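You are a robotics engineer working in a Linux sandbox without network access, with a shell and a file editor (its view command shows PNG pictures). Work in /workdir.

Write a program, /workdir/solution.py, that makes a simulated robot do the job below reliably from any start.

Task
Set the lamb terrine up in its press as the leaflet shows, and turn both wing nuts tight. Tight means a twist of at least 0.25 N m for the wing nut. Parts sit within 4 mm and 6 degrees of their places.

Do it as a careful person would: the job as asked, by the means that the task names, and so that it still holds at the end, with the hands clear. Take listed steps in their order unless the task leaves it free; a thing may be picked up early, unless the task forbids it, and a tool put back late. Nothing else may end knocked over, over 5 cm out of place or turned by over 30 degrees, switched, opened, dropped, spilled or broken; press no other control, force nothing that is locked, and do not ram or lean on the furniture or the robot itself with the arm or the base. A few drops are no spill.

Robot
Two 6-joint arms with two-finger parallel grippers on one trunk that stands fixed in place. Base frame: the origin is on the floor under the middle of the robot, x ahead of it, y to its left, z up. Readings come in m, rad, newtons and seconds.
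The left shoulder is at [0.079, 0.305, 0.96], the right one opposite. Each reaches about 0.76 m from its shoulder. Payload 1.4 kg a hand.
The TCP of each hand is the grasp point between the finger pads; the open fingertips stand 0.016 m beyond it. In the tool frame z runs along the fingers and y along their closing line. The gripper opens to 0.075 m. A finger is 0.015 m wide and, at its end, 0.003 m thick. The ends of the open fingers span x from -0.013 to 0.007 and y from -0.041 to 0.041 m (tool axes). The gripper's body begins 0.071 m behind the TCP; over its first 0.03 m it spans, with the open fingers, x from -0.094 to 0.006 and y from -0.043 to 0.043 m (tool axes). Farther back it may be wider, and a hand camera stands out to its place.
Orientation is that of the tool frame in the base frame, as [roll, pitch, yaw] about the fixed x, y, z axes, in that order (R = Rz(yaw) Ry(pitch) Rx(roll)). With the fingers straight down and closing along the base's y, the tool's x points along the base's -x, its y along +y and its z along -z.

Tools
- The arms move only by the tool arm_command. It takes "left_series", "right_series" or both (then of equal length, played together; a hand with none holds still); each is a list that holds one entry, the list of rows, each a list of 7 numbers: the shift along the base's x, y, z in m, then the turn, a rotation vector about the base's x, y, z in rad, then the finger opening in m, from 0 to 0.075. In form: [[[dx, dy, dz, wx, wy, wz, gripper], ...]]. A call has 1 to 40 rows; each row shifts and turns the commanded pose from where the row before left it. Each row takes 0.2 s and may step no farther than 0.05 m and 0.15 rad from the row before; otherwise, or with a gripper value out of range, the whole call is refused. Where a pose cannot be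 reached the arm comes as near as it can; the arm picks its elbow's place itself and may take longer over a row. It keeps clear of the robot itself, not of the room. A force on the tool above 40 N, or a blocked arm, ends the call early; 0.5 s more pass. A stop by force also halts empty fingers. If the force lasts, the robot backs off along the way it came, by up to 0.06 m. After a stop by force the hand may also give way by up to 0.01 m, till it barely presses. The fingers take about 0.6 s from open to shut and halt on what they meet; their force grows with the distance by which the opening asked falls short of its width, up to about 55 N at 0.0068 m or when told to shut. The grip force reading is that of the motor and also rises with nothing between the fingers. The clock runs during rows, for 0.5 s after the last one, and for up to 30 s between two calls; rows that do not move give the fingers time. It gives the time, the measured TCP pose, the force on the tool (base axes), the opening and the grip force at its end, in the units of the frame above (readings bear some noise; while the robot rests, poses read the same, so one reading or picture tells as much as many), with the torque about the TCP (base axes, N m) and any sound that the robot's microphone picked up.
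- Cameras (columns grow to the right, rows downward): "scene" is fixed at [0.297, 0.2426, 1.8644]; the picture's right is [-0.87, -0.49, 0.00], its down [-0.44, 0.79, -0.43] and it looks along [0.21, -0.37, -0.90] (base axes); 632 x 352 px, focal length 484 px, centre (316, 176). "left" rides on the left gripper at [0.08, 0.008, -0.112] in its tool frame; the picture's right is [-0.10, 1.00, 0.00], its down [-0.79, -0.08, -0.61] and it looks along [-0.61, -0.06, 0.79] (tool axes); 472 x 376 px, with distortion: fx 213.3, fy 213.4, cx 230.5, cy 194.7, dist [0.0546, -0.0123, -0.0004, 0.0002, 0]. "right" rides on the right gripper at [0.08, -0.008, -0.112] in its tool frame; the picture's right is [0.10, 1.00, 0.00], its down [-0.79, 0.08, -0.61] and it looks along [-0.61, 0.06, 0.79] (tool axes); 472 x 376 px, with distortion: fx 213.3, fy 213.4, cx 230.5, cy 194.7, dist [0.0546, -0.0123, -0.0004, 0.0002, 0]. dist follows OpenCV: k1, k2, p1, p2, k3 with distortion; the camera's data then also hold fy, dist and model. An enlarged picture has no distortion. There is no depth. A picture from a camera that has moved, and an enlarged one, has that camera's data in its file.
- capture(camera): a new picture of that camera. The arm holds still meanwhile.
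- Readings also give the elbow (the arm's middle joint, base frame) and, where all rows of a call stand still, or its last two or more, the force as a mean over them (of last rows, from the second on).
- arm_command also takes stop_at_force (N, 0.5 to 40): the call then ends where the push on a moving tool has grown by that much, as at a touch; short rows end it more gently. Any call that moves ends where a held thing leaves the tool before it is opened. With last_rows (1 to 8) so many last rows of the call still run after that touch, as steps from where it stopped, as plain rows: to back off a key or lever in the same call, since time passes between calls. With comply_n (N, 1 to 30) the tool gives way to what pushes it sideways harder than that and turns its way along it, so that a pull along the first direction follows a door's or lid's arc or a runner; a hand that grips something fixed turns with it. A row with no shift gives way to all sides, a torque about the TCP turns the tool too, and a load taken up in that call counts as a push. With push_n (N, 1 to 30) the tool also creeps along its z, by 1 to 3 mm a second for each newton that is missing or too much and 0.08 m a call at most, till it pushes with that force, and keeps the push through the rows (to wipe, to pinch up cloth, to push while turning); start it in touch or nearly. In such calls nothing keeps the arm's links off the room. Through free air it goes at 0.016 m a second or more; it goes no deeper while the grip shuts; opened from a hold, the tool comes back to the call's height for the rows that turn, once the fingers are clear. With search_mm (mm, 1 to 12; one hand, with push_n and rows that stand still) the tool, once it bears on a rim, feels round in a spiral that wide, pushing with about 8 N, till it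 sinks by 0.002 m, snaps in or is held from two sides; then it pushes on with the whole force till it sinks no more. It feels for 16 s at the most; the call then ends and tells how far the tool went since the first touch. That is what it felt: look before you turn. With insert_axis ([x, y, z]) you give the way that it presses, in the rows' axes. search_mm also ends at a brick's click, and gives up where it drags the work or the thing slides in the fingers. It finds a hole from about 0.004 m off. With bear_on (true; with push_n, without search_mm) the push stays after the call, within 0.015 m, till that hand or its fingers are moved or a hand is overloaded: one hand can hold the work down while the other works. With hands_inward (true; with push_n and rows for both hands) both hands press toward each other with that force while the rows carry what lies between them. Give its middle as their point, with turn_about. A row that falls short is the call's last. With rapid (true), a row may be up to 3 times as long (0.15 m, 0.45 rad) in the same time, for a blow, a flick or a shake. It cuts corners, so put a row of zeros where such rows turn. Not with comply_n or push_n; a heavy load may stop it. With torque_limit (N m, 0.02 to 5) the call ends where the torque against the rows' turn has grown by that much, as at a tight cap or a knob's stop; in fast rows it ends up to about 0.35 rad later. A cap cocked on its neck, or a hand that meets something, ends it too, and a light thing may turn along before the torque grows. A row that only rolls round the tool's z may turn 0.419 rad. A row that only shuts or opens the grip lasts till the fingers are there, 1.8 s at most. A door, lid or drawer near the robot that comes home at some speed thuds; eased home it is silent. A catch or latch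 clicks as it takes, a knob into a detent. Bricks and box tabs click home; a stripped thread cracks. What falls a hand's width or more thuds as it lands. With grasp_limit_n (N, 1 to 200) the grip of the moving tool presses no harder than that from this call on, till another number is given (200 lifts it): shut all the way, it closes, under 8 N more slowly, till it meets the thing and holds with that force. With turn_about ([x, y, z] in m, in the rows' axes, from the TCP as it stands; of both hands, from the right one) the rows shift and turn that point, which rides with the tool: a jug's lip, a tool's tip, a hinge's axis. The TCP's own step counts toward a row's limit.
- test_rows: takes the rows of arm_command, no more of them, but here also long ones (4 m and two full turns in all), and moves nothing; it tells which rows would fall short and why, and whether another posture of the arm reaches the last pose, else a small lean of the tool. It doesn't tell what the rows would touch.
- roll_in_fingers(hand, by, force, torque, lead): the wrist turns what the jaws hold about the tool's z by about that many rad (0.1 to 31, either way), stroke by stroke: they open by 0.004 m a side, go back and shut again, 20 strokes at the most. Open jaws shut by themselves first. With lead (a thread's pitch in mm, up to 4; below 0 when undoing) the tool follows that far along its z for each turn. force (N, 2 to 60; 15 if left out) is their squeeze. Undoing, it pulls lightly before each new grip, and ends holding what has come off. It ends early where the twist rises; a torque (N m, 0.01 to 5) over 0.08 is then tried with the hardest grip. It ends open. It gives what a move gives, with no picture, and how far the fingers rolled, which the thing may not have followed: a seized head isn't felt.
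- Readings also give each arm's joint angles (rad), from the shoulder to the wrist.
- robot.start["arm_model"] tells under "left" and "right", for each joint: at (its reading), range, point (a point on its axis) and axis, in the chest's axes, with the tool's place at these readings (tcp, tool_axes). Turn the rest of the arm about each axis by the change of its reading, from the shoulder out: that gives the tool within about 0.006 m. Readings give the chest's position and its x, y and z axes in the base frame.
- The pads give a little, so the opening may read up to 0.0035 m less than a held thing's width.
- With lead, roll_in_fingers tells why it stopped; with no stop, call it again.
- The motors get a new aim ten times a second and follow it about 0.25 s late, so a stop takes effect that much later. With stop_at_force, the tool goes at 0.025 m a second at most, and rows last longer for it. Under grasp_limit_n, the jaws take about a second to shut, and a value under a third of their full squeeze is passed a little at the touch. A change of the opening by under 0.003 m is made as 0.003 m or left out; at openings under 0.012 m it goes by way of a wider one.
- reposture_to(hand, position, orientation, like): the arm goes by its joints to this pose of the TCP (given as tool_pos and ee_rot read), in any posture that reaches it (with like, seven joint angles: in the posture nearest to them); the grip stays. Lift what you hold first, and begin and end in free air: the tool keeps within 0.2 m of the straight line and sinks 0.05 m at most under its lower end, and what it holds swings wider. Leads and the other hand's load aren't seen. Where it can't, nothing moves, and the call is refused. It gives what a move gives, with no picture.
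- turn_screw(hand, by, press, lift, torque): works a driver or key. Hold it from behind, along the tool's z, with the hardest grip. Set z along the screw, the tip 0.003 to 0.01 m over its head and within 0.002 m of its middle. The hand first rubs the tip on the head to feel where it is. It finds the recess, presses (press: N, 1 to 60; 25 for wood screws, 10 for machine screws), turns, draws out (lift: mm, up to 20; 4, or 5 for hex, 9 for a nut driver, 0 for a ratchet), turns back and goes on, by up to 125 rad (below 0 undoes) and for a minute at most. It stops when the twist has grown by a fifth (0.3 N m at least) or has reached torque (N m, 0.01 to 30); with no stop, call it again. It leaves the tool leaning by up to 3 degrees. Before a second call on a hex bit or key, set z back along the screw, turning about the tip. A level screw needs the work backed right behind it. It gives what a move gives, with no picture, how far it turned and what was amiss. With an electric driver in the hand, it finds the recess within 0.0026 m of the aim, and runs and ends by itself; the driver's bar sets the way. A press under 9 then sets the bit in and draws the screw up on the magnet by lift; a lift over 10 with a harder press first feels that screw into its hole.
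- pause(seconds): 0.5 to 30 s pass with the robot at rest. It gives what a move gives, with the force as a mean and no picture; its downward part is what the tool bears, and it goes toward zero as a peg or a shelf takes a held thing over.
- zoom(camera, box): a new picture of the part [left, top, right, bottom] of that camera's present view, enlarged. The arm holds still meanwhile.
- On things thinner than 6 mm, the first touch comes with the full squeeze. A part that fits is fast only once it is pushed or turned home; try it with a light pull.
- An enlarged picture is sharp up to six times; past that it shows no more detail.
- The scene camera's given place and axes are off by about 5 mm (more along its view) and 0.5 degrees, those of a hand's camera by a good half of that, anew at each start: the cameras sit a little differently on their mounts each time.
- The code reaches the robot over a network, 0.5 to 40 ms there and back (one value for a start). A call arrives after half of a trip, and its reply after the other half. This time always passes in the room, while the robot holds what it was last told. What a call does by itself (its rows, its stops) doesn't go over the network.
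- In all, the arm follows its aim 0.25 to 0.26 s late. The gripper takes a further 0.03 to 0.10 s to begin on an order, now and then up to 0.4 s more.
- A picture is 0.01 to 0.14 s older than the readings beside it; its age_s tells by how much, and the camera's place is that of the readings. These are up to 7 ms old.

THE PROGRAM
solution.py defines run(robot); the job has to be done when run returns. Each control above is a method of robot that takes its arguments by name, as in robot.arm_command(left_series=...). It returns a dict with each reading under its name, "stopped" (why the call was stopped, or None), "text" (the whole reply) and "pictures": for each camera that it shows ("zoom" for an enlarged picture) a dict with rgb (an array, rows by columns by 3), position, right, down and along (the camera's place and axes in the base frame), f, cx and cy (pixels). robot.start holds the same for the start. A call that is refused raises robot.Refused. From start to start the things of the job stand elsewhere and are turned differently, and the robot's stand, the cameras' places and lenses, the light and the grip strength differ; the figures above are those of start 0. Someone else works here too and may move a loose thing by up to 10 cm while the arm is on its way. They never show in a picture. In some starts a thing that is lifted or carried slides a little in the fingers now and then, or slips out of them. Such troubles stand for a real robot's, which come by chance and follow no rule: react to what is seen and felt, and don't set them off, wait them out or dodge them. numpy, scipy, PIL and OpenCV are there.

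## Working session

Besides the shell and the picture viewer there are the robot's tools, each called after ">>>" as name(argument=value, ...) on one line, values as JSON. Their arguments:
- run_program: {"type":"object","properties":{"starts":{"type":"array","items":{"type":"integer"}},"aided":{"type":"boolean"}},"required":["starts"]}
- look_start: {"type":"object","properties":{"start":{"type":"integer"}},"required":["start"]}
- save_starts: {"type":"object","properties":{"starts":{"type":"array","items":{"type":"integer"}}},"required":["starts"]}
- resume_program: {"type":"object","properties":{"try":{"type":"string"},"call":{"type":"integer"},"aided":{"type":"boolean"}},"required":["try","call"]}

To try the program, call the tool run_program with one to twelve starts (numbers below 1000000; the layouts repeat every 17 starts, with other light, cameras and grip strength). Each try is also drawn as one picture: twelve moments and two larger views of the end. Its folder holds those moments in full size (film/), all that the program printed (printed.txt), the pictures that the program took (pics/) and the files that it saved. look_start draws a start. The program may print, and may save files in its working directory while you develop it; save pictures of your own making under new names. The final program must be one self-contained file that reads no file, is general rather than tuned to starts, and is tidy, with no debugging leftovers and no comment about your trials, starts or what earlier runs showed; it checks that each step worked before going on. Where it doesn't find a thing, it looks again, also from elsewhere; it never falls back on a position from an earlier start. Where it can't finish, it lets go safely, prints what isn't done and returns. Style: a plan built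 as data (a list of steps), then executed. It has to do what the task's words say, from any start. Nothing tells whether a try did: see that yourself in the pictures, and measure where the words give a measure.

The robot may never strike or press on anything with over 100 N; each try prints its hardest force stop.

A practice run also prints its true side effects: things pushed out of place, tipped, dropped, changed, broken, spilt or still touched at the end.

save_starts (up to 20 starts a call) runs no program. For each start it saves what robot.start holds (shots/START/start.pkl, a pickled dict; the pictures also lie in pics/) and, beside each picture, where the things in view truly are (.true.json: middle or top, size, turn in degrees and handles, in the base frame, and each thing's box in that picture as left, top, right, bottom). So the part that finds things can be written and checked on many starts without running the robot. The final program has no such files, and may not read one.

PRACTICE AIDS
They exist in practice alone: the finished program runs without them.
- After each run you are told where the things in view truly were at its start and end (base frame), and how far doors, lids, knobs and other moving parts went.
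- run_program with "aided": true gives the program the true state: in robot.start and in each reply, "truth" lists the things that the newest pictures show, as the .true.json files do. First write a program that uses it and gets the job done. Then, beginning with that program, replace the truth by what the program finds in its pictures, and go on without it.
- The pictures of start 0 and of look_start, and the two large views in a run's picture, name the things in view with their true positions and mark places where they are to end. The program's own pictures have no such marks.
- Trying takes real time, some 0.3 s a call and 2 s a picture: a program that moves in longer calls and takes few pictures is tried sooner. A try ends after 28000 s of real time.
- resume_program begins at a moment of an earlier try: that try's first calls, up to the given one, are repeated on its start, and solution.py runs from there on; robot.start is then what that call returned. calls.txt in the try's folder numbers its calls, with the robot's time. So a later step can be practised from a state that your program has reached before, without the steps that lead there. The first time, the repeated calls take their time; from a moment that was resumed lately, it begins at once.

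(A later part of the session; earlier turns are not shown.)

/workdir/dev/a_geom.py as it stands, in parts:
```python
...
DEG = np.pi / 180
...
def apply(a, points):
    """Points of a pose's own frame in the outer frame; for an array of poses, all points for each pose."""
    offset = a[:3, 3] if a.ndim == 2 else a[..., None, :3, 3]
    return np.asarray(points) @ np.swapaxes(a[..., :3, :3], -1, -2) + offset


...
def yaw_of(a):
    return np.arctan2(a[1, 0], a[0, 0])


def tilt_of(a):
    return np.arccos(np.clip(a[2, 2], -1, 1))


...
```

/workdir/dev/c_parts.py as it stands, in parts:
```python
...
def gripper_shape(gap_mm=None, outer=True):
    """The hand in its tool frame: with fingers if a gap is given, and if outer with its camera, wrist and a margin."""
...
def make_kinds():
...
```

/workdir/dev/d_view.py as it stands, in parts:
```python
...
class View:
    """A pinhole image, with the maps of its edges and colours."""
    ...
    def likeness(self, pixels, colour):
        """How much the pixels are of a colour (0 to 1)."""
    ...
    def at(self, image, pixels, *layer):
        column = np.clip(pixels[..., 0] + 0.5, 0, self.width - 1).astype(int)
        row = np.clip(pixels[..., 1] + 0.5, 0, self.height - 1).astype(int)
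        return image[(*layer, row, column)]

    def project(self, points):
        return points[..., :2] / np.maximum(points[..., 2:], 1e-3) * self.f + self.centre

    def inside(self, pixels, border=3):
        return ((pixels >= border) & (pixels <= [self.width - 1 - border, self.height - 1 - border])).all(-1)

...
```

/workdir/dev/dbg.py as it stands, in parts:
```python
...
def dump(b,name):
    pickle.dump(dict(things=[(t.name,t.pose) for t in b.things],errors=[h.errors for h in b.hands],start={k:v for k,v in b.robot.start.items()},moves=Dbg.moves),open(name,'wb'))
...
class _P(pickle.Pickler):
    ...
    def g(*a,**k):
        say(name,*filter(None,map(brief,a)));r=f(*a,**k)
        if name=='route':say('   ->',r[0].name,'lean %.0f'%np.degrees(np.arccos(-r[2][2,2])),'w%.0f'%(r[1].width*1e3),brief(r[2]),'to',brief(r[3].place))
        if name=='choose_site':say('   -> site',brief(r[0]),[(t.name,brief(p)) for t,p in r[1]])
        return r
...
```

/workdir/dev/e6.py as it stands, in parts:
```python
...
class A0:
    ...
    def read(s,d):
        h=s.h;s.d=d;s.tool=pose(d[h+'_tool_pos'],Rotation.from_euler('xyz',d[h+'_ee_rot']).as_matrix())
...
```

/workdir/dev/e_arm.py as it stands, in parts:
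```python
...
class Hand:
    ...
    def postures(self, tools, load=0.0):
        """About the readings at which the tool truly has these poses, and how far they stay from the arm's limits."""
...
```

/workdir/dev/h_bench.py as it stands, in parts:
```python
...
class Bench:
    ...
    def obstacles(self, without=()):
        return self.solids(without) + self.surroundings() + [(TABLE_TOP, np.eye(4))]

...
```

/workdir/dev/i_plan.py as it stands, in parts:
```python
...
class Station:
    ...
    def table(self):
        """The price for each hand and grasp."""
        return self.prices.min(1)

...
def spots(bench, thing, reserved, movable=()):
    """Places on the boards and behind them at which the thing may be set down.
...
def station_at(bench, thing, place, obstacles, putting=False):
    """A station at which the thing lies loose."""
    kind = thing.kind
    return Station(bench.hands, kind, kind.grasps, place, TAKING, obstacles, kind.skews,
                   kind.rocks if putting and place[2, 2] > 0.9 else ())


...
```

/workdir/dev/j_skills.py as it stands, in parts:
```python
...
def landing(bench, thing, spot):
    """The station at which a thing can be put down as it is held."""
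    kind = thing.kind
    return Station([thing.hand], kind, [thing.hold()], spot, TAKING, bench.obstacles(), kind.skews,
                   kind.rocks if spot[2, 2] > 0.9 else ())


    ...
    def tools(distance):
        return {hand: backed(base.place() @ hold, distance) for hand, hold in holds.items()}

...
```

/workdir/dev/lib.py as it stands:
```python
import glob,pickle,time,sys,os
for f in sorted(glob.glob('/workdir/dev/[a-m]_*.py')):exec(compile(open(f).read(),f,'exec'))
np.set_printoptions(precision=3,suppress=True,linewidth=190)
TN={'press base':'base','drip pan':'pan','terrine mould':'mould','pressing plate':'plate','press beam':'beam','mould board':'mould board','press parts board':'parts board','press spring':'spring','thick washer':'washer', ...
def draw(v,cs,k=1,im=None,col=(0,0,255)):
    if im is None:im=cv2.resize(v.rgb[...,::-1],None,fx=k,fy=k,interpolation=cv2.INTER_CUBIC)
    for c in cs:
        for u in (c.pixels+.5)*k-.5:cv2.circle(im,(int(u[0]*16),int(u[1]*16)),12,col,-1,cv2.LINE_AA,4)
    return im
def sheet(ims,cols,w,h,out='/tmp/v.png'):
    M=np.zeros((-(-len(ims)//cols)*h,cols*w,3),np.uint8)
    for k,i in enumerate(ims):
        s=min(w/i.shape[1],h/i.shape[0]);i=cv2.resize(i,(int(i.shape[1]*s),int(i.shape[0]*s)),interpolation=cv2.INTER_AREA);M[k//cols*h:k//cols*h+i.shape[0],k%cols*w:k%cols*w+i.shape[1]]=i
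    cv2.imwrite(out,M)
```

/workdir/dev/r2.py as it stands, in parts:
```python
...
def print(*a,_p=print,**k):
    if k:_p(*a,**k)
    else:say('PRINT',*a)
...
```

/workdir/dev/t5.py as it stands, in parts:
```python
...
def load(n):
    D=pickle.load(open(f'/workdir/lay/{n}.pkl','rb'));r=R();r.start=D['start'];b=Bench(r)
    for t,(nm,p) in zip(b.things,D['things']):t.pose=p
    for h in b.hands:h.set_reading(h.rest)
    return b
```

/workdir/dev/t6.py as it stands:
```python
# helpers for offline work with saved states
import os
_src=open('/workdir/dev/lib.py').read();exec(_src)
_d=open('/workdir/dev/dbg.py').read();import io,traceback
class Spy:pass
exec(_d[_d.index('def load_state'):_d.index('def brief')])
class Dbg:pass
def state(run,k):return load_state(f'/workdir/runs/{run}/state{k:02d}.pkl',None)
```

```bash
cd /workdir/dev; sed -n 1,22p c_parts.py; cat > /tmp/q.py <<'E'
exec(open('t6.py').read())
import glob,re
np.set_printoptions(precision=2,suppress=True,linewidth=200)
K=make_kinds()
out={'nut':[],'spring':[],'washer':[]}
for f in sorted(glob.glob('/workdir/runs/02[1]*/look*.pkl')+glob.glob('/workdir/runs/019*/look*.pkl')):
    L=pickle.load(open(f,'rb'))
    W=[t for t in L['things'] if t[0] in out and t[2] is not None and (t[3] or t[0]=='nut') and t[1][2,3]<0.3]
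    if not W:continue
    v=View(cv2.imdecode(L['png'],1),L['f'],L['centre'],L['cast'])
    for n,p,s,w,vs in W:
        k=K[n];px=v.project(apply(p,k.paint))
        if not v.inside(px).all():continue
        out[n].append((f.split('/')[3][2:]+'/'+f[-7:-4],s,v.likeness(px,k.colour).mean(),np.median(v.at(v.hue,px),0),np.median(v.at(v.tone[...,0],px)),vs,w))
pickle.dump(out,open('/tmp/cols.pkl','wb'))
for n in out:
    print(n,len(out[n]),'likeness pct',np.percentile([o[2] for o in out[n]],[2,5,10,25,50]))
for o in sorted(out['nut'],key=lambda o:o[2])[:14]:print(o[0],'%.2f %.2f'%o[1:3],o[3],'%.1f'%o[4],o[5])
H=np.array([o[3] for o in out['nut']]);print(np.percentile(H,[2,10,50,90,98],axis=0).T)
for o in sorted([o for o in out['washer'] if o[6]],key=lambda o:o[2])[:8]:print(o[0],'%.2f %.2f'%o[1:3],o[3],'%.1f'%o[4],o[5])
E
export OMP_NUM_THREADS=1 OPENBLAS_NUM_THREADS=1; python /tmp/q.py
```

```text
# ---------------------------------------------------------------- the things

TABLE = 0.73
BOARD = 0.01
POST, POST_TOP = 0.11, 0.172
FEET = np.array([(x, y, 0) for y in (0.047, -0.047) for x in (0.112, -0.112)])
FINGERTIP = 0.016
WIDE_OPEN, EMPTY = 0.075, 0.0004

# Colours in (log red/green, log blue/green): the middle, the width, and how far a window's glare may shift them.
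GLARE = np.float32([-0.55, 0.83])
GREEN = (-0.22, -0.02), (0.14, 0.18), 0.26
BLUE = (-0.42, 0.55), (0.4, 0.35), 0.01
BRASS = (0.22, -0.75), (0.17, 0.22), 0.42
PINE = (0.22, -0.28), (0.1, 0.14), 0.2
WALNUT = (0.3, -0.24), (0.11, 0.15), 0.33
MEAT = (0.36, -0.17), (0.12, 0.13), 0.18
STEEL = (-0.03, 0.05), (0.18, 0.18), 0.22


def add_fittings(shape):
    """The pegs and rails on the parts board."""
nut 230 likeness pct [0.02 0.1  0.28 0.58 0.83]
spring 519 likeness pct [0.51 0.72 0.8  0.87 0.93]
washer 122 likeness pct [0.84 0.85 0.92 0.96 0.99]
9_start7/115 0.26 0.00 [-0.07  0.12] 4.4 (9 11 -0|89/90)
1_start7/180 0.28 0.01 [ 0.39 -1.08] 4.1 (8 10 -1|0/0)
9_start7/112 0.25 0.01 [ 0.07 -0.04] 4.0 (9 11 -0|89/90)
1_start7/109 0.16 0.02 [ 0.06 -0.04] 4.0 (9 12 -0|89/90)
1_start7/184 0.28 0.02 [ 0.39 -1.07] 4.1 (8 10 -1|0/0)
1_start7/188 0.29 0.02 [ 0.39 -1.06] 4.0 (8 10 -1|0/0)
9_start7/116 0.28 0.02 [-0.07  0.13] 4.4 (9 10 -0|89/90)
1_start7/112 0.31 0.04 [-0.07  0.13] 4.4 (9 12 -0|89/90)
1_start8/158 0.09 0.05 [ 0.12 -0.19] 4.3 (122 23 176|1/0)
1_start2/132 0.25 0.06 [0.01 0.09] 3.7 (11 8 0|89/90)
1_start2/065 0.31 0.07 [-0.   -0.01] 4.0 (11 7 -0|90/90)
9_start1/244 0.30 0.08 [ 0.04 -0.01] 3.9 (11 5 -0|90/90)
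1_start2/104 0.42 0.12 [-0.01  0.06] 4.0 (11 8 0|89/90)
1_start2/064 0.30 0.12 [ 0.   -0.05] 4.3 (10 7 -0|90/90)
[[-0.05  0.12  0.25  0.35  0.39]
 [-0.97 -0.9  -0.76 -0.26  0.08]]
9_start7/198 0.35 0.25 [-0.38  0.58] 4.6 (6 11 2|1/0)
9_start7/199 0.31 0.51 [-0.18  0.32] 4.6 (3 -9 1|0/0)
1_start2/143 0.89 0.83 [ 0.04 -0.07] 4.4 (12 8 1|0/0)
1_start8/132 0.97 0.84 [-0.16 -0.01] 5.5 (7 -4 1|0/0)
9_start7/172 0.89 0.85 [ 0.04 -0.07] 4.5 (9 10 1|0/0)
1_start2/142 0.89 0.85 [ 0.03 -0.07] 4.5 (12 8 1|1/0)
1_start7/154 0.88 0.85 [ 0.04 -0.07] 4.5 (8 10 1|0/0)
1_start7/153 0.91 0.88 [ 0.03 -0.06] 4.5 (8 10 1|0/0)
```

```bash
cd /workdir/dev; cat > /tmp/q.py <<'E'
import pickle,re,numpy as np
np.set_printoptions(precision=2,suppress=True,linewidth=200)
out=pickle.load(open('/tmp/cols.pkl','rb'))
R=[]
for o in out['spring']:
    m=re.match(r'\((\S+) (\S+) (\S+)\|(\d+)/(\d+)',o[5])
    if not m:continue
    x,y,z,a,b=map(float,m.groups());a=min(a,180-a);b=min(b,180-b)
    R.append((o[1],abs(a-b),z,b,o[0]))
A=np.array([r[:4] for r in R])
for lo,hi in((0,10),(10,80),(80,91)):
    k=(A[:,3]>=lo)&(A[:,3]<hi);g=k&(A[:,1]<6)&(abs(A[:,2])<4)
    print('true tilt',lo,hi,'good',g.sum(),np.percentile(A[g,0],[1,5,25,50]),'bad',(k&~g).sum(),np.percentile(A[k&~g,0],[5,25,50,90]))
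print([(r[4],round(r[0],2),int(r[1]),int(r[2]),int(r[3])) for r in R if r[1]>=8 and 'start13' not in r[4]][:60])
E
python /tmp/q.py; cat /tmp/a.py | head -20; python - <<'E'
import json,glob
for s in range(17):
    f=glob.glob(f'/workdir/shots/{s}/pics/*scene.true.json')[0];T=json.load(open(f))
    T=T if isinstance(T,list) else T.get('things',T)
    print(s,[(t['name'].split()[-1],t.get('tilt')) for t in T if t['name'] in('press spring','wing nut','thick washer','press beam')])
E
```

```text
true tilt 0 10 good 245 [0.33 0.54 0.64 0.71] bad 174 [0.59 0.67 0.69 0.76]
true tilt 10 80 good 3 [0.86 0.86 0.87 0.88] bad 56 [0.58 0.66 0.72 0.77]
true tilt 80 91 good 22 [0.09 0.42 0.46 0.57] bad 19 [0.11 0.4  0.54 0.67]
[('9_start1/167', np.float64(0.7), 12, 4, 2), ('9_start1/169', np.float64(0.74), 15, 5, 15), ('9_start1/170', np.float64(0.76), 16, 6, 16), ('9_start1/171', np.float64(0.75), 16, 6, 16), ('9_start1/172', np.float64(0.76), 16, 6, 16), ('9_start1/173', np.float64(0.73), 15, 7, 16), ('9_start1/174', np.float64(0.74), 15, 7, 16), ('9_start1/175', np.float64(0.74), 15, 7, 16), ('9_start1/176', np.float64(0.75), 15, 8, 15), ('9_start1/177', np.float64(0.74), 15, 7, 16), ('9_start1/178', np.float64(0.74), 15, 7, 16), ('9_start1/179', np.float64(0.74), 15, 8, 15), ('9_start1/180', np.float64(0.75), 14, 8, 15), ('9_start1/181', np.float64(0.75), 15, 8, 15), ('9_start1/182', np.float64(0.75), 15, 7, 16), ('9_start1/183', np.float64(0.74), 15, 7, 16), ('9_start1/184', np.float64(0.72), 14, 7, 15), ('9_start1/185', np.float64(0.72), 14, 7, 15), ('9_start1/186', np.float64(0.73), 14, 7, 15), ('9_start1/187', np.float64(0.72), 15, 7, 16), ('9_start1/188', np.float64(0.74), 14, 7, 15), ('9_start1/189', np.float64(0.74), 14, 8, 14), ('9_start1/190', np.float64(0.73), 13, 8, 14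), ('9_start1/191', np.float64(0.72), 15, 7, 15), ('9_start1/214', np.float64(0.74), 8, -1, 8), ('9_start1/216', np.float64(0.7), 8, -1, 9), ('9_start1/217', np.float64(0.75), 8, -1, 9), ('9_start1/225', np.float64(0.73), 8, -3, 8), ('9_start1/248', np.float64(0.71), 9, -1, 9), ('9_start1/249', np.float64(0.71), 8, -2, 9), ('9_start1/252', np.float64(0.69), 8, -2, 8), ('9_start1/253', np.float64(0.69), 8, -2, 8), ('9_start1/267', np.float64(0.09), 89, 145, 90), ('9_start1/270', np.float64(0.44), 11, 3, 90), ('9_start1/271', np.float64(0.75), 9, 2, 90), ('9_start1/272', np.float64(0.74), 9, 2, 90), ('9_start10/116', np.float64(0.65), 8, -2, 8), ('9_start10/123', np.float64(0.59), 20, 4, 90), ('9_start10/124', np.float64(0.38), 20, 4, 90), ('9_start10/125', np.float64(0.65), 14, 2, 90), ('9_start10/126', np.float64(0.65), 15, 2, 90), ('9_start10/127', np.float64(0.55), 14, 2, 90), ('9_start10/128', np.float64(0.61), 14, 2, 90), ('9_start10/129', np.float64(0.6), 16, 2, 89), ('9_start10/131', np.float64(0.6), 17, 0, 18), ('9_start10/132', np.float64(0.55), 18, 0, 18), ('9_start10/133', np.float64(0.57), 18, 0, 18), ('9_start10/134', np.float64(0.58), 15, -1, 17), ('9_start10/135', np.float64(0.6), 15, 0, 17), ('9_start10/136', np.float64(0.6), 17, -1, 18), ('9_start10/147', np.float64(0.7), 8, 3, 8), ('9_start10/149', np.float64(0.69), 8, 2, 8), ('9_start10/150', np.float64(0.71), 8, 2, 8), ('9_start12/140', np.float64(0.66), 8, -4, 8), ('9_start12/141', np.float64(0.64), 8, -4, 8), ('9_start12/142', np.float64(0.67), 8, -5, 8), ('9_start12/145', np.float64(0.61), 8, -4, 8), ('9_start12/146', np.float64(0.65), 9, -4, 9), ('9_start12/150', np.float64(0.66), 9, -4, 9), ('9_start12/151', np.float64(0.64), 8, -5, 8)]
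import json,pickle,numpy as np,cv2
N=['press base','drip pan','terrine mould','pressing plate','press beam','press spring','thick washer','wing nut']
ims=[]
for s in range(17):
    d=pickle.load(open(f'shots/{s}/start.pkl','rb'))
    T=json.load(open(f'shots/{s}/pics/000_scene.true.json'))['things']
    p=d['pictures']['scene']
    print('==',s,'cam',p['position'],p['along'],p['f'],p['rgb'].shape,'L',d['left_tool_pos'],'R',d['right_tool_pos'],d['chest position'])
    for n in N:
        for t in T:
            if t['name']==n: print('  ',n,t['centre'],t['size'],t['yaw'],t['tilt'],t['foot_top_z'], '' if 'box' in t else 'NOBOX')
    print('   others',[t['name'] for t in T if t['name'] not in N])
    im=p['rgb'][...,::-1].copy();cv2.putText(im,str(s),(5,25),0,1,(0,255,255),2);ims.append(im)
ims.append(ims[0]*0)
for k in range(3):
    cv2.imwrite(f'/tmp/m{k}.png',np.vstack([np.hstack(ims[k*6+2*i:k*6+2*i+2]) for i in range(3)]))
0 [('beam', 0), ('spring', 0), ('washer', 0), ('spring', 0), ('washer', 0), ('nut', 90), ('nut', 90)]
1 [('beam', 0), ('spring', 0), ('washer', 0), ('spring', 0), ('washer', 0), ('nut', 90), ('nut', 90)]
2 [('beam', 0), ('spring', 62), ('washer', 0), ('spring', 0), ('washer', 0), ('nut', 87), ('nut', 90)]
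3 [('beam', 0), ('spring', 0), ('washer', 0), ('spring', 0), ('washer', 0), ('nut', 0), ('nut', 90)]
4 [('beam', 0), ('spring', 0), ('washer', 0), ('spring', 0), ('washer', 0), ('nut', 87), ('nut', 90)]
5 [('beam', 0), ('spring', 0), ('washer', 0), ('spring', 0), ('washer', 0), ('nut', 0), ('nut', 91)]
6 [('beam', 0), ('spring', 0), ('washer', 0), ('spring', 0), ('washer', 0), ('nut', 90), ('nut', 92)]
7 [('beam', 0), ('spring', 0), ('washer', 0), ('spring', 0), ('washer', 0), ('nut', 90), ('nut', 90)]
8 [('beam', 0), ('spring', 90), ('washer', 0), ('spring', 0), ('washer', 0), ('nut', 90), ('nut', 89)]
9 [('beam', 0), ('spring', 0), ('washer', 0), ('spring', 90), ('washer', 0), ('nut', 90), ('nut', 90)]
10 [('beam', 0), ('spring', 0), ('washer', 0), ('spring', 90), ('washer', 0), ('nut', 92), ('nut', 90)]
11 [('beam', 0), ('spring', 0), ('washer', 0), ('spring', 90), ('washer', 0), ('nut', 90), ('nut', 90)]
12 [('beam', 0), ('spring', 0), ('washer', 0), ('spring', 0), ('washer', 0), ('nut', 90), ('nut', 90)]
13 [('beam', 0), ('spring', 0), ('washer', 0), ('spring', 70), ('washer', 0), ('nut', 90), ('nut', 90)]
14 [('beam', 0), ('spring', 0), ('washer', 0), ('spring', 66), ('washer', 0), ('nut', 90), ('nut', 90)]
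15 [('beam', 0), ('spring', 0), ('washer', 0), ('spring', 0), ('washer', 0), ('nut', 90), ('nut', 90)]
16 [('beam', 31), ('spring', 90), ('washer', 0), ('spring', 0), ('washer', 0), ('nut', 90), ('nut', 90)]
```

```bash
cd /workdir/dev; sed -n 130,330p i_plan.py
```

```text
                prices[np.linalg.norm(places[:, :2, 3] - places[best, :2, 3], axis=1) < 0.04] = np.inf
    beam = bench.named("beam")[0]
    if kind.small and beam.seat:
        top = flat_pose(*beam.centre() + UP * 0.008, yaw_of(beam.place()))
        found += [(0.2, top @ pose(X_AXIS * x) @ lie, []) for x in (-0.05, 0, 0.05) for lie in lies(kind, rests[:1], 30 * DEG)]
    return sorted(found, key=lambda spot: spot[0])


def station_at(bench, thing, place, obstacles, putting=False):
    """A station at which the thing lies loose."""
    kind = thing.kind
    return Station(bench.hands, kind, kind.grasps, place, TAKING, obstacles, kind.skews,
                   kind.rocks if putting and place[2, 2] > 0.9 else ())


def cheapest(start, goal, stops=()):
    """The cheapest way from one station to another, with up to two of the stops (put, take, price) on the way.

    Returns its price and its visits, each a station with the numbers of the hand and the grasp."""
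    costs = np.array([grasp.cost for grasp in start.grasps])
    while True:
        tables = [goal.table() + costs]
        if stops:
            puts, takes = (np.array([stop[k].table() for stop in stops]) for k in (0, 1))
            puts += np.array([stop[2] for stop in stops])[:, None, None] + 1.0 + costs
            onward = []
            for _ in range(2):
                onward.append((takes + tables[-1]).reshape(len(stops), -1))
                tables.append((puts + onward[-1].min(1)[:, None, None]).min(0))
        totals = (start.table() + np.array(tables)).reshape(len(tables), -1)
        count, hold = np.unravel_index(totals.argmin(), totals.shape)
        if not np.isfinite(totals[count, hold]):
            return np.inf, None
        visits = [(start, divmod(hold, len(costs)))]
        for level in range(count - 1, -1, -1):
            stop = (puts[(slice(None), *visits[-1][1])] + onward[level].min(1)).argmin()
            visits += [(stops[stop][0], visits[-1][1]), (stops[stop][1], divmod(onward[level][stop].argmin(), len(costs)))]
        visits.append((goal, visits[-1][1]))
        unchecked = [(station, grasp) for station, (_, grasp) in visits if not station.checked[grasp]]
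        if not unchecked:
            return totals[count, hold], visits
        for station, grasp in unchecked:
            station.check(grasp)


def route(bench, thing, goal):
    """The first leg of the cheapest way to bring a thing to a station.

    Returns the hand, the grasp, its tool pose and the station to go to."""
    obstacles = bench.obstacles([thing])
    start = station_at(bench, thing, thing.place(), obstacles)
    price, visits = cheapest(start, goal)
    if price > 3.5 and start.best():
        price, visits = cheapest(start, goal, [
            (station_at(bench, thing, place, obstacles, True), station_at(bench, thing, place, obstacles), crowding)
            for crowding, place, _ in spots(bench, thing, [])])
    if visits is None:
        raise Trouble(f"there is no way to bring the {thing.name} to its place")
    hand, grasp = visits[0][1]
    tool, symmetry = start.choice(hand, grasp)
    grasp = thing.kind.grasps[grasp]
    return bench.hands[hand], grasp.moved(symmetry @ grasp.tool), tool, visits[1][0]


def fetch_price(bench, site, thing, place, without=()):
    """The price of fetching a part from this place when its turn has come."""
    order = list(SEATS)
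    gone = [other for other in bench.things[3:] if order.index(other.name) < order.index(thing.name)]
    press = press_before(bench, site, thing.name)
    start = station_at(bench, thing, place, bench.obstacles([thing, bench.base, *gone, *without]) + press)
    goal = start if thing.kind.small else seat_station(bench.hands, thing, thing.kind.grasps,
                                                       seat_place(site, thing.name), press)
    return cheapest(start, goal)[0]


def plan_parking(bench, site, movers, room, waiting=()):
    """Moves the movers out of the room, in thought, and whatever lies where they are to go. Returns the moves or None."""
    if not movers:
        return []
    thing, poses = movers[0], [other.pose for other in bench.things]
    movable = [other for other in bench.things[3:] if not (other is thing or other in waiting or other.seat)]
    starts = functools.cache(lambda *gone: station_at(bench, thing, thing.place(), bench.obstacles([thing, *gone])))
    if not starts().best():
        return None
    queue = [(price - 2.3 * sum(other in movers for other in blockers), False, place, blockers)
             for price, place, blockers in spots(bench, thing, room, movable if len(waiting) < 3 else ())]
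    tries = 0
    while queue and tries < (2 if waiting else 4):
        price, weighed, place, blockers = queue.pop(np.argmin([entry[0] for entry in queue]))
        if not weighed:
            there = cheapest(starts(*blockers), station_at(bench, thing, place, bench.obstacles([thing, *blockers]), True))[0]
            back = fetch_price(bench, site, thing, place, movers + blockers) if np.isfinite(there) else np.inf
            if np.isfinite(back):
                queue.append((price + there + back - 4, True, place, blockers))
            continue
        tries += 1
        first = plan_parking(bench, site, blockers, room + [(thing.shape, place)], [*waiting, thing])
        if first is not None:
            thing.pose, done = place, [other for other, _ in first]
            rest = plan_parking(bench, site, [other for other in movers[1:] if other not in done], room,
                                [*waiting, thing, *done])
            if rest is not None:
                return first + [(thing, place)] + rest
        for other, old in zip(bench.things, poses):
            other.pose = old
    return None


def plan_carry(bench, site, without=()):
    """The poses through which both hands carry the base to a site, and each hand's tool pose in the base's frame."""
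    base, start = bench.base, bench.base.place()
    obstacles = bench.obstacles([base, *without])
    site = min(site @ base.kind.symmetries, key=lambda place: np.linalg.norm(difference(place, start)))
    for lift in np.arange(0.05, 0.125, 0.005):
        top_a, top_b = (flat_pose(*place[:2, 3], TABLE + lift, yaw_of(place)) for place in (start, site))
        across = line(top_a, top_b, 0.03)
        if clearance(base.shape, lifted(across, -0.024), obstacles).min() > 0.008:
            break
    else:
        return None
    path = np.array([start, top_a, *across, site])
    moves = [(place @ inverse(start), inner) for place in (start, site) for inner in (STILL, pose(-UP * HOVER))]
    moves += [(place @ inverse(start), STILL) for place in path[1:-1]]
    holds = {}
    for hand in bench.hands:
        symmetry = base.kind.symmetries[[int(hand.side * start[1, 0] < 0)]]
        station = Station([hand], base.kind, base.kind.grasps, start, moves, obstacles, symmetries=symmetry)
        best = station.best()
        if best is None:
            return None
        holds[hand] = inverse(start) @ station.choice(*best)[0]
    return path, holds


def footing(bench, places):
    """For places of the base, how far each foot and each post stands inside the edge of a board."""
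    points = apply(places, np.r_[FEET, [(POST, 0, 0), (-POST, 0, 0)]])
    return np.max([(board.shape.high - np.abs(apply(inverse(board.place()), points)))[..., :2].min(-1)
                   for board in bench.boards], axis=0)


def within_reach(bench, site):
    """Whether every part can be put into the press at this site."""
    return all(seat_station(bench.hands, thing, thing.kind.grasps, seat_place(site, thing.name, side),
                            press_before(bench, site, thing.name)).best() for thing, side in turns(bench))


def choose_site(bench):
    """A place on the boards at which the press can be built, and the things that have to leave first, with their spots."""
    base, boards = bench.base, bench.floors()[:2]
    middle, heading = (bench.boards[0].centre() + bench.boards[1].centre()) / 2, wrap(yaw_of(boards[0][1]), np.pi)
    places = np.array([flat_pose(middle[0] + x, middle[1] + y, TABLE + BOARD, heading + (90 + yaw) * DEG) for x, y, yaw in
                       itertools.product(np.arange(-0.1, 0.08, 0.005), np.arange(-0.18, 0.2, 0.008), (0, -4, 4))])

    def reaches():
        return reach(bench, apply(places, [(x, 0, 0) for x in (POST, -POST, 0)]))

    feet = footing(bench, places)
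    places = places[(feet[:, 2:].min(1) > 0.012) & (reaches().max(1) < 0.48)
                    & (footing(bench, shifted(places, -0.016 * X_AXIS))[:, 4:].min(1) > 0.012)]
    places = places[clearance(base.shape, places, [(FITTINGS, boards[1][1])] + bench.surroundings()) > 0.01]
    loose = [thing for thing in bench.things[3:] if not thing.seat]
    gaps = np.array([clearance(base.shape, places, [(thing.shape, thing.place())], 0.03) for thing in loose])
    prices = np.array([0.7 if thing.kind.small else 1.0 for thing in loose]) @ np.where(gaps < 0.8 * ELBOW_ROOM, 1, 0.5 - gaps / 0.06)
    # With its front feet off the board the base still stands, but it leans; with only one of them off it rocks.
    feet = footing(bench, places)
    prices += np.select([feet[:, :2].min(1) > 0.012, feet[:, :2].max(1) < -0.01], [0, 1.5], 2.5) + 25 * np.ptp(feet[:, :2], axis=1)
    prices += 15 * np.maximum(0, reaches() - 0.42).sum(1) + 50 * np.maximum(0, 0.022 - feet.min(1).clip(0.012))
    for _ in range(25):
        if not np.isfinite(prices).any():
            break
        site, blocking = places[prices.argmin()], gaps[:, prices.argmin()] < 0.8 * ELBOW_ROOM
        prices[np.linalg.norm(apply(places, base.shape.hull) - apply(site, base.shape.hull), axis=2).max(1) < 0.014] = np.inf
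        movers = list(itertools.compress(loose, blocking))
        carry = plan_carry(bench, site, movers)
        if carry and within_reach(bench, shifted(site, 0.006 * X_AXIS)):
            movers += [thing for thing in loose if thing not in movers and thing.kind.small
                       and np.isinf(fetch_price(bench, site, thing, thing.place(), movers))]
            path, holds = carry
            room = [(base.shape, site)] + [(gripper_shape(45), path[k] @ hold) for k in (0, -1) for hold in holds.values()]
            starts = {thing: station_at(bench, thing, thing.place(), bench.obstacles(movers)) for thing in movers}
            if not all(start.best() for start in starts.values()):
                continue
            lanes = [(gripper_shape(30), start.choice(*start.best())[0]) for thing, start in starts.items()
                     if thing.kind.small and np.isinf(fetch_price(bench, site, thing, thing.place(), movers))
                     and clearance(base.shape, site[None], [(thing.shape, thing.place())])[0] > 0]
            poses = [thing.pose for thing in loose]
            moves = plan_parking(bench, site, movers, room + lanes)
            carry = moves is not None and plan_carry(bench, site)
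            for thing, old in zip(loose, poses):
                thing.pose = old
            if carry:
                return site, moves
    raise Trouble("there is no site for the base within reach")


def turns(bench):
    """Each part with the side of the base that it goes to."""
    return [(thing, side) for name in SEATS for thing, side in zip(bench.named(name), (1, -1) if name in STOCK[7:] else (0,))]
```

```bash
cd /workdir/dev; cat > /tmp/q.py <<'E'
exec(open('t6.py').read())
np.set_printoptions(precision=3,suppress=True,linewidth=200)
b=state('021_start12',11)[0];h=b.hands[0];t=h.held
print(t.name,t.pose,t.grasp.tool)
best=None
for pr,pl,_ in spots(b,t,[]):
    if np.linalg.norm(pl[:2,3]-[.291,-.063])<.004:
        st=landing(b,t,pl);s2=station_at(b,t,pl,b.obstacles([t]),True)
        print(pl[:3,3],tilt_of(pl)/DEG,yaw_of(pl)/DEG,st.prices.min(),st.best(),s2.table()[0].round(1))
        hull=gripper_shape(57).hull
        print(((st.tools[...,2,:3]@hull.T).min(-1)+st.tools[...,2,3]).ravel(),h.postures(st.tools)[1].ravel(),np.degrees(np.arccos(-st.tools[...,2,2])).ravel())
E
python /tmp/q.py
```

```text
nut [[-0.007 -0.64  -0.768  0.009]
 [ 1.    -0.01  -0.001  0.   ]
 [-0.007 -0.768  0.64   0.003]
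 [ 0.     0.     0.     1.   ]] [[ 0.     1.     0.     0.   ]
 [-0.643  0.    -0.766  0.01 ]
 [-0.766  0.     0.643  0.005]
 [ 0.     0.     0.     1.   ]]
[ 0.291 -0.063  0.747] 90.0 29.999999999999996 0.4355552588646481 None [0.4 inf 0.4 inf 0.4 inf 0.4 inf 0.4 inf 0.4 inf 0.4 inf 0.4 inf 0.5 inf 0.5 inf inf inf inf inf inf inf inf inf inf inf inf inf inf inf inf inf inf inf inf inf inf inf inf inf inf inf inf inf inf
 inf inf inf inf inf inf inf inf inf inf inf inf inf inf inf inf inf inf inf inf inf inf inf inf inf inf inf inf inf inf inf inf inf inf inf inf inf inf inf inf 0.5 inf 0.5 inf 0.4 inf 0.4 inf 0.4
 inf 0.4 inf 0.4 inf 0.4 inf 0.4 inf 0.4 0.5 0.5 0.5 0.5 0.4 0.4 0.4 0.4 0.4 0.4 0.4 0.4 0.4 0.4 0.4 0.4 0.4 0.4 0.4 0.4 0.4 0.4 0.4 0.4 0.4 0.4 0.4 0.4 0.5 0.5 0.5 0.5 0.4 0.4 0.4 0.4 0.4 0.4 0.4
 0.4 0.4 0.4 0.4 0.4 0.4 0.4 0.4 0.4 0.4 0.4 0.4 0.4 0.4 0.4 0.4 0.4]
[0.739 0.737 0.738 0.479 0.477 0.477] [ 0.93   0.941  0.929 -2.738 -2.741 -2.733] [ 39.788  40.128  39.97  140.212 139.872 140.03 ]
```

```bash
cd /workdir/runs; grep -rhi --include=*.txt "short" . | cut -c1-420 | awk '{k=substr($0,1,40)} !s[k]++' | head -12
```

```text
right hand would fall short: row 1 (row 1: joint 4 at its end (1 is at the shoulder); short by 0.36 m and 0.0 rad; no clear posture reaches the last pose from here)
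SHORT [0.0026 0.8179 0.9053 1.2187 1.4854 1.4213] [0.0012 0.7927 0.9514 1.2024 1.4879 1.4192] None ['t: 130.8', "left joints allow a turn about the tool's z of: [0.873, -0.524]"]
SHORT [ 0.596   0.8643  1.0452  1.1316  1.4601 -1.1257] [ 0.5886  0.8978  0.9746  1.1701  1.4591 -1.1294] None ['t: 136.6', "left joints allow a turn about the tool's z of: [0.873, -3.316]"]
SHORT [0.2585 0.6746 1.1246 1.1065 1.7605 1.5399] [0.2612 0.6525 1.1657 1.083  1.7593 1.533 ] None ['t: 221.6', "left joints allow a turn about the tool's z of: [3.665, -0.349]"]
```

```bash
cd /workdir/dev; cat > /tmp/q.py <<'E'
import pickle,glob,numpy as np
np.set_printoptions(precision=0,suppress=True,linewidth=200)
for f in sorted(glob.glob('/workdir/runs/021*/moves.pkl')+glob.glob('/workdir/runs/019*/moves.pkl')):
    M=pickle.load(open(f,'rb'))
    for h in('left','right'):
        L=np.array([m['aim']-m['q'] for m in M if m['h']==h and m['rows']>9 and 0<=m['load']<0.15 and np.abs(m['aim']-m['goal']).max()<0.012 and not('start2' in f and 1060<m['n']<1244)])*1e3
        if len(L):print(f.split('/')[3],h,len(L),'p95',np.percentile(abs(L),95,axis=0),'max',abs(L).max(0),'mean',L.mean(0))
E
python /tmp/q.py
```

```text
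019_start1 left 26 p95 [10. 12. 16. 16.  8. 11.] max [11. 13. 21. 27. 10. 20.] mean [ 2. -1.  3. -1. -0. -1.]
019_start1 right 36 p95 [13. 15. 14. 18.  9. 15.] max [15. 17. 15. 20. 18. 17.] mean [ 1. -0.  1. -1.  0. -2.]
019_start10 left 30 p95 [10. 16. 22. 27.  9.  9.] max [12. 25. 28. 38. 11. 10.] mean [-0.  3.  2. -1.  1.  1.]
019_start10 right 22 p95 [ 7. 16. 15. 20. 15.  8.] max [ 9. 40. 17. 71. 75. 10.] mean [-1.  5. -3. -1. -1.  1.]
019_start12 left 31 p95 [ 6. 15. 14. 16.  9.  9.] max [ 9. 24. 26. 38. 18. 12.] mean [ 1.  4.  1. -6. -1.  0.]
019_start12 right 14 p95 [ 7. 14. 15. 10.  6.  9.] max [ 8. 14. 16. 12.  7. 10.] mean [ 1.  1. -1.  1. -1.  1.]
019_start3 left 28 p95 [ 8. 15. 10. 13. 12.  8.] max [ 9. 23. 45. 21. 14. 11.] mean [-1.  3. -2.  1. -1.  0.]
019_start3 right 17 p95 [ 9. 12.  9. 15.  8.  6.] max [10. 12. 11. 28. 14.  8.] mean [-2. -0.  3. -1.  1. -1.]
019_start7 left 33 p95 [ 8. 12. 24. 15.  8.  9.] max [11. 20. 27. 17. 13. 17.] mean [ 2.  1.  6. -5. -0.  1.]
019_start7 right 25 p95 [11. 10. 15. 12.  8.  7.] max [12. 17. 16. 14. 12. 11.] mean [-2.  2. -2.  1.  1.  1.]
021_start12 left 38 p95 [ 5. 16. 15. 10. 11. 10.] max [ 6. 18. 19. 11. 37. 16.] mean [-1.  4. -1. -2.  1.  2.]
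021_start12 right 21 p95 [ 5. 12. 13. 11.  7.  9.] max [ 7. 13. 17. 12. 10. 11.] mean [ 1.  3. -3.  2.  1.  2.]
021_start13 left 26 p95 [ 8. 23. 29. 22. 17. 11.] max [ 9. 29. 56. 26. 19. 12.] mean [-1.  4. -2. -1.  1.  1.]
021_start13 right 17 p95 [10. 10. 14. 13.  5. 11.] max [12. 11. 16. 15.  6. 13.] mean [ 0. -2.  4. -2. -1.  1.]
021_start2 left 36 p95 [ 6. 11. 11. 11.  7. 20.] max [ 8. 15. 20. 12.  9. 27.] mean [ 1.  3. -0. -2.  0. -5.]
021_start2 right 34 p95 [ 9. 13. 15. 13.  9. 15.] max [11. 14. 30. 24. 13. 17.] mean [ 3.  4. -4.  1. -0. -4.]
021_start7 left 35 p95 [12. 13. 20. 16. 10. 12.] max [15. 15. 22. 30. 19. 13.] mean [ 3.  0.  4. -1. -1. -3.]
021_start7 right 34 p95 [11. 12. 13. 19.  8.  9.] max [13. 14. 25. 20. 16. 15.] mean [-1.  1.  3. -6.  1. -3.]
021_start8 left 33 p95 [13. 18. 14. 15.  9. 18.] max [14. 25. 16. 15. 19. 22.] mean [-3.  6. -0. -5.  2.  3.]
021_start8 right 29 p95 [ 6. 14. 13. 13.  7.  8.] max [ 6. 14. 16. 21. 10. 15.] mean [-1.  4. -4.  1. -1. -0.]
```

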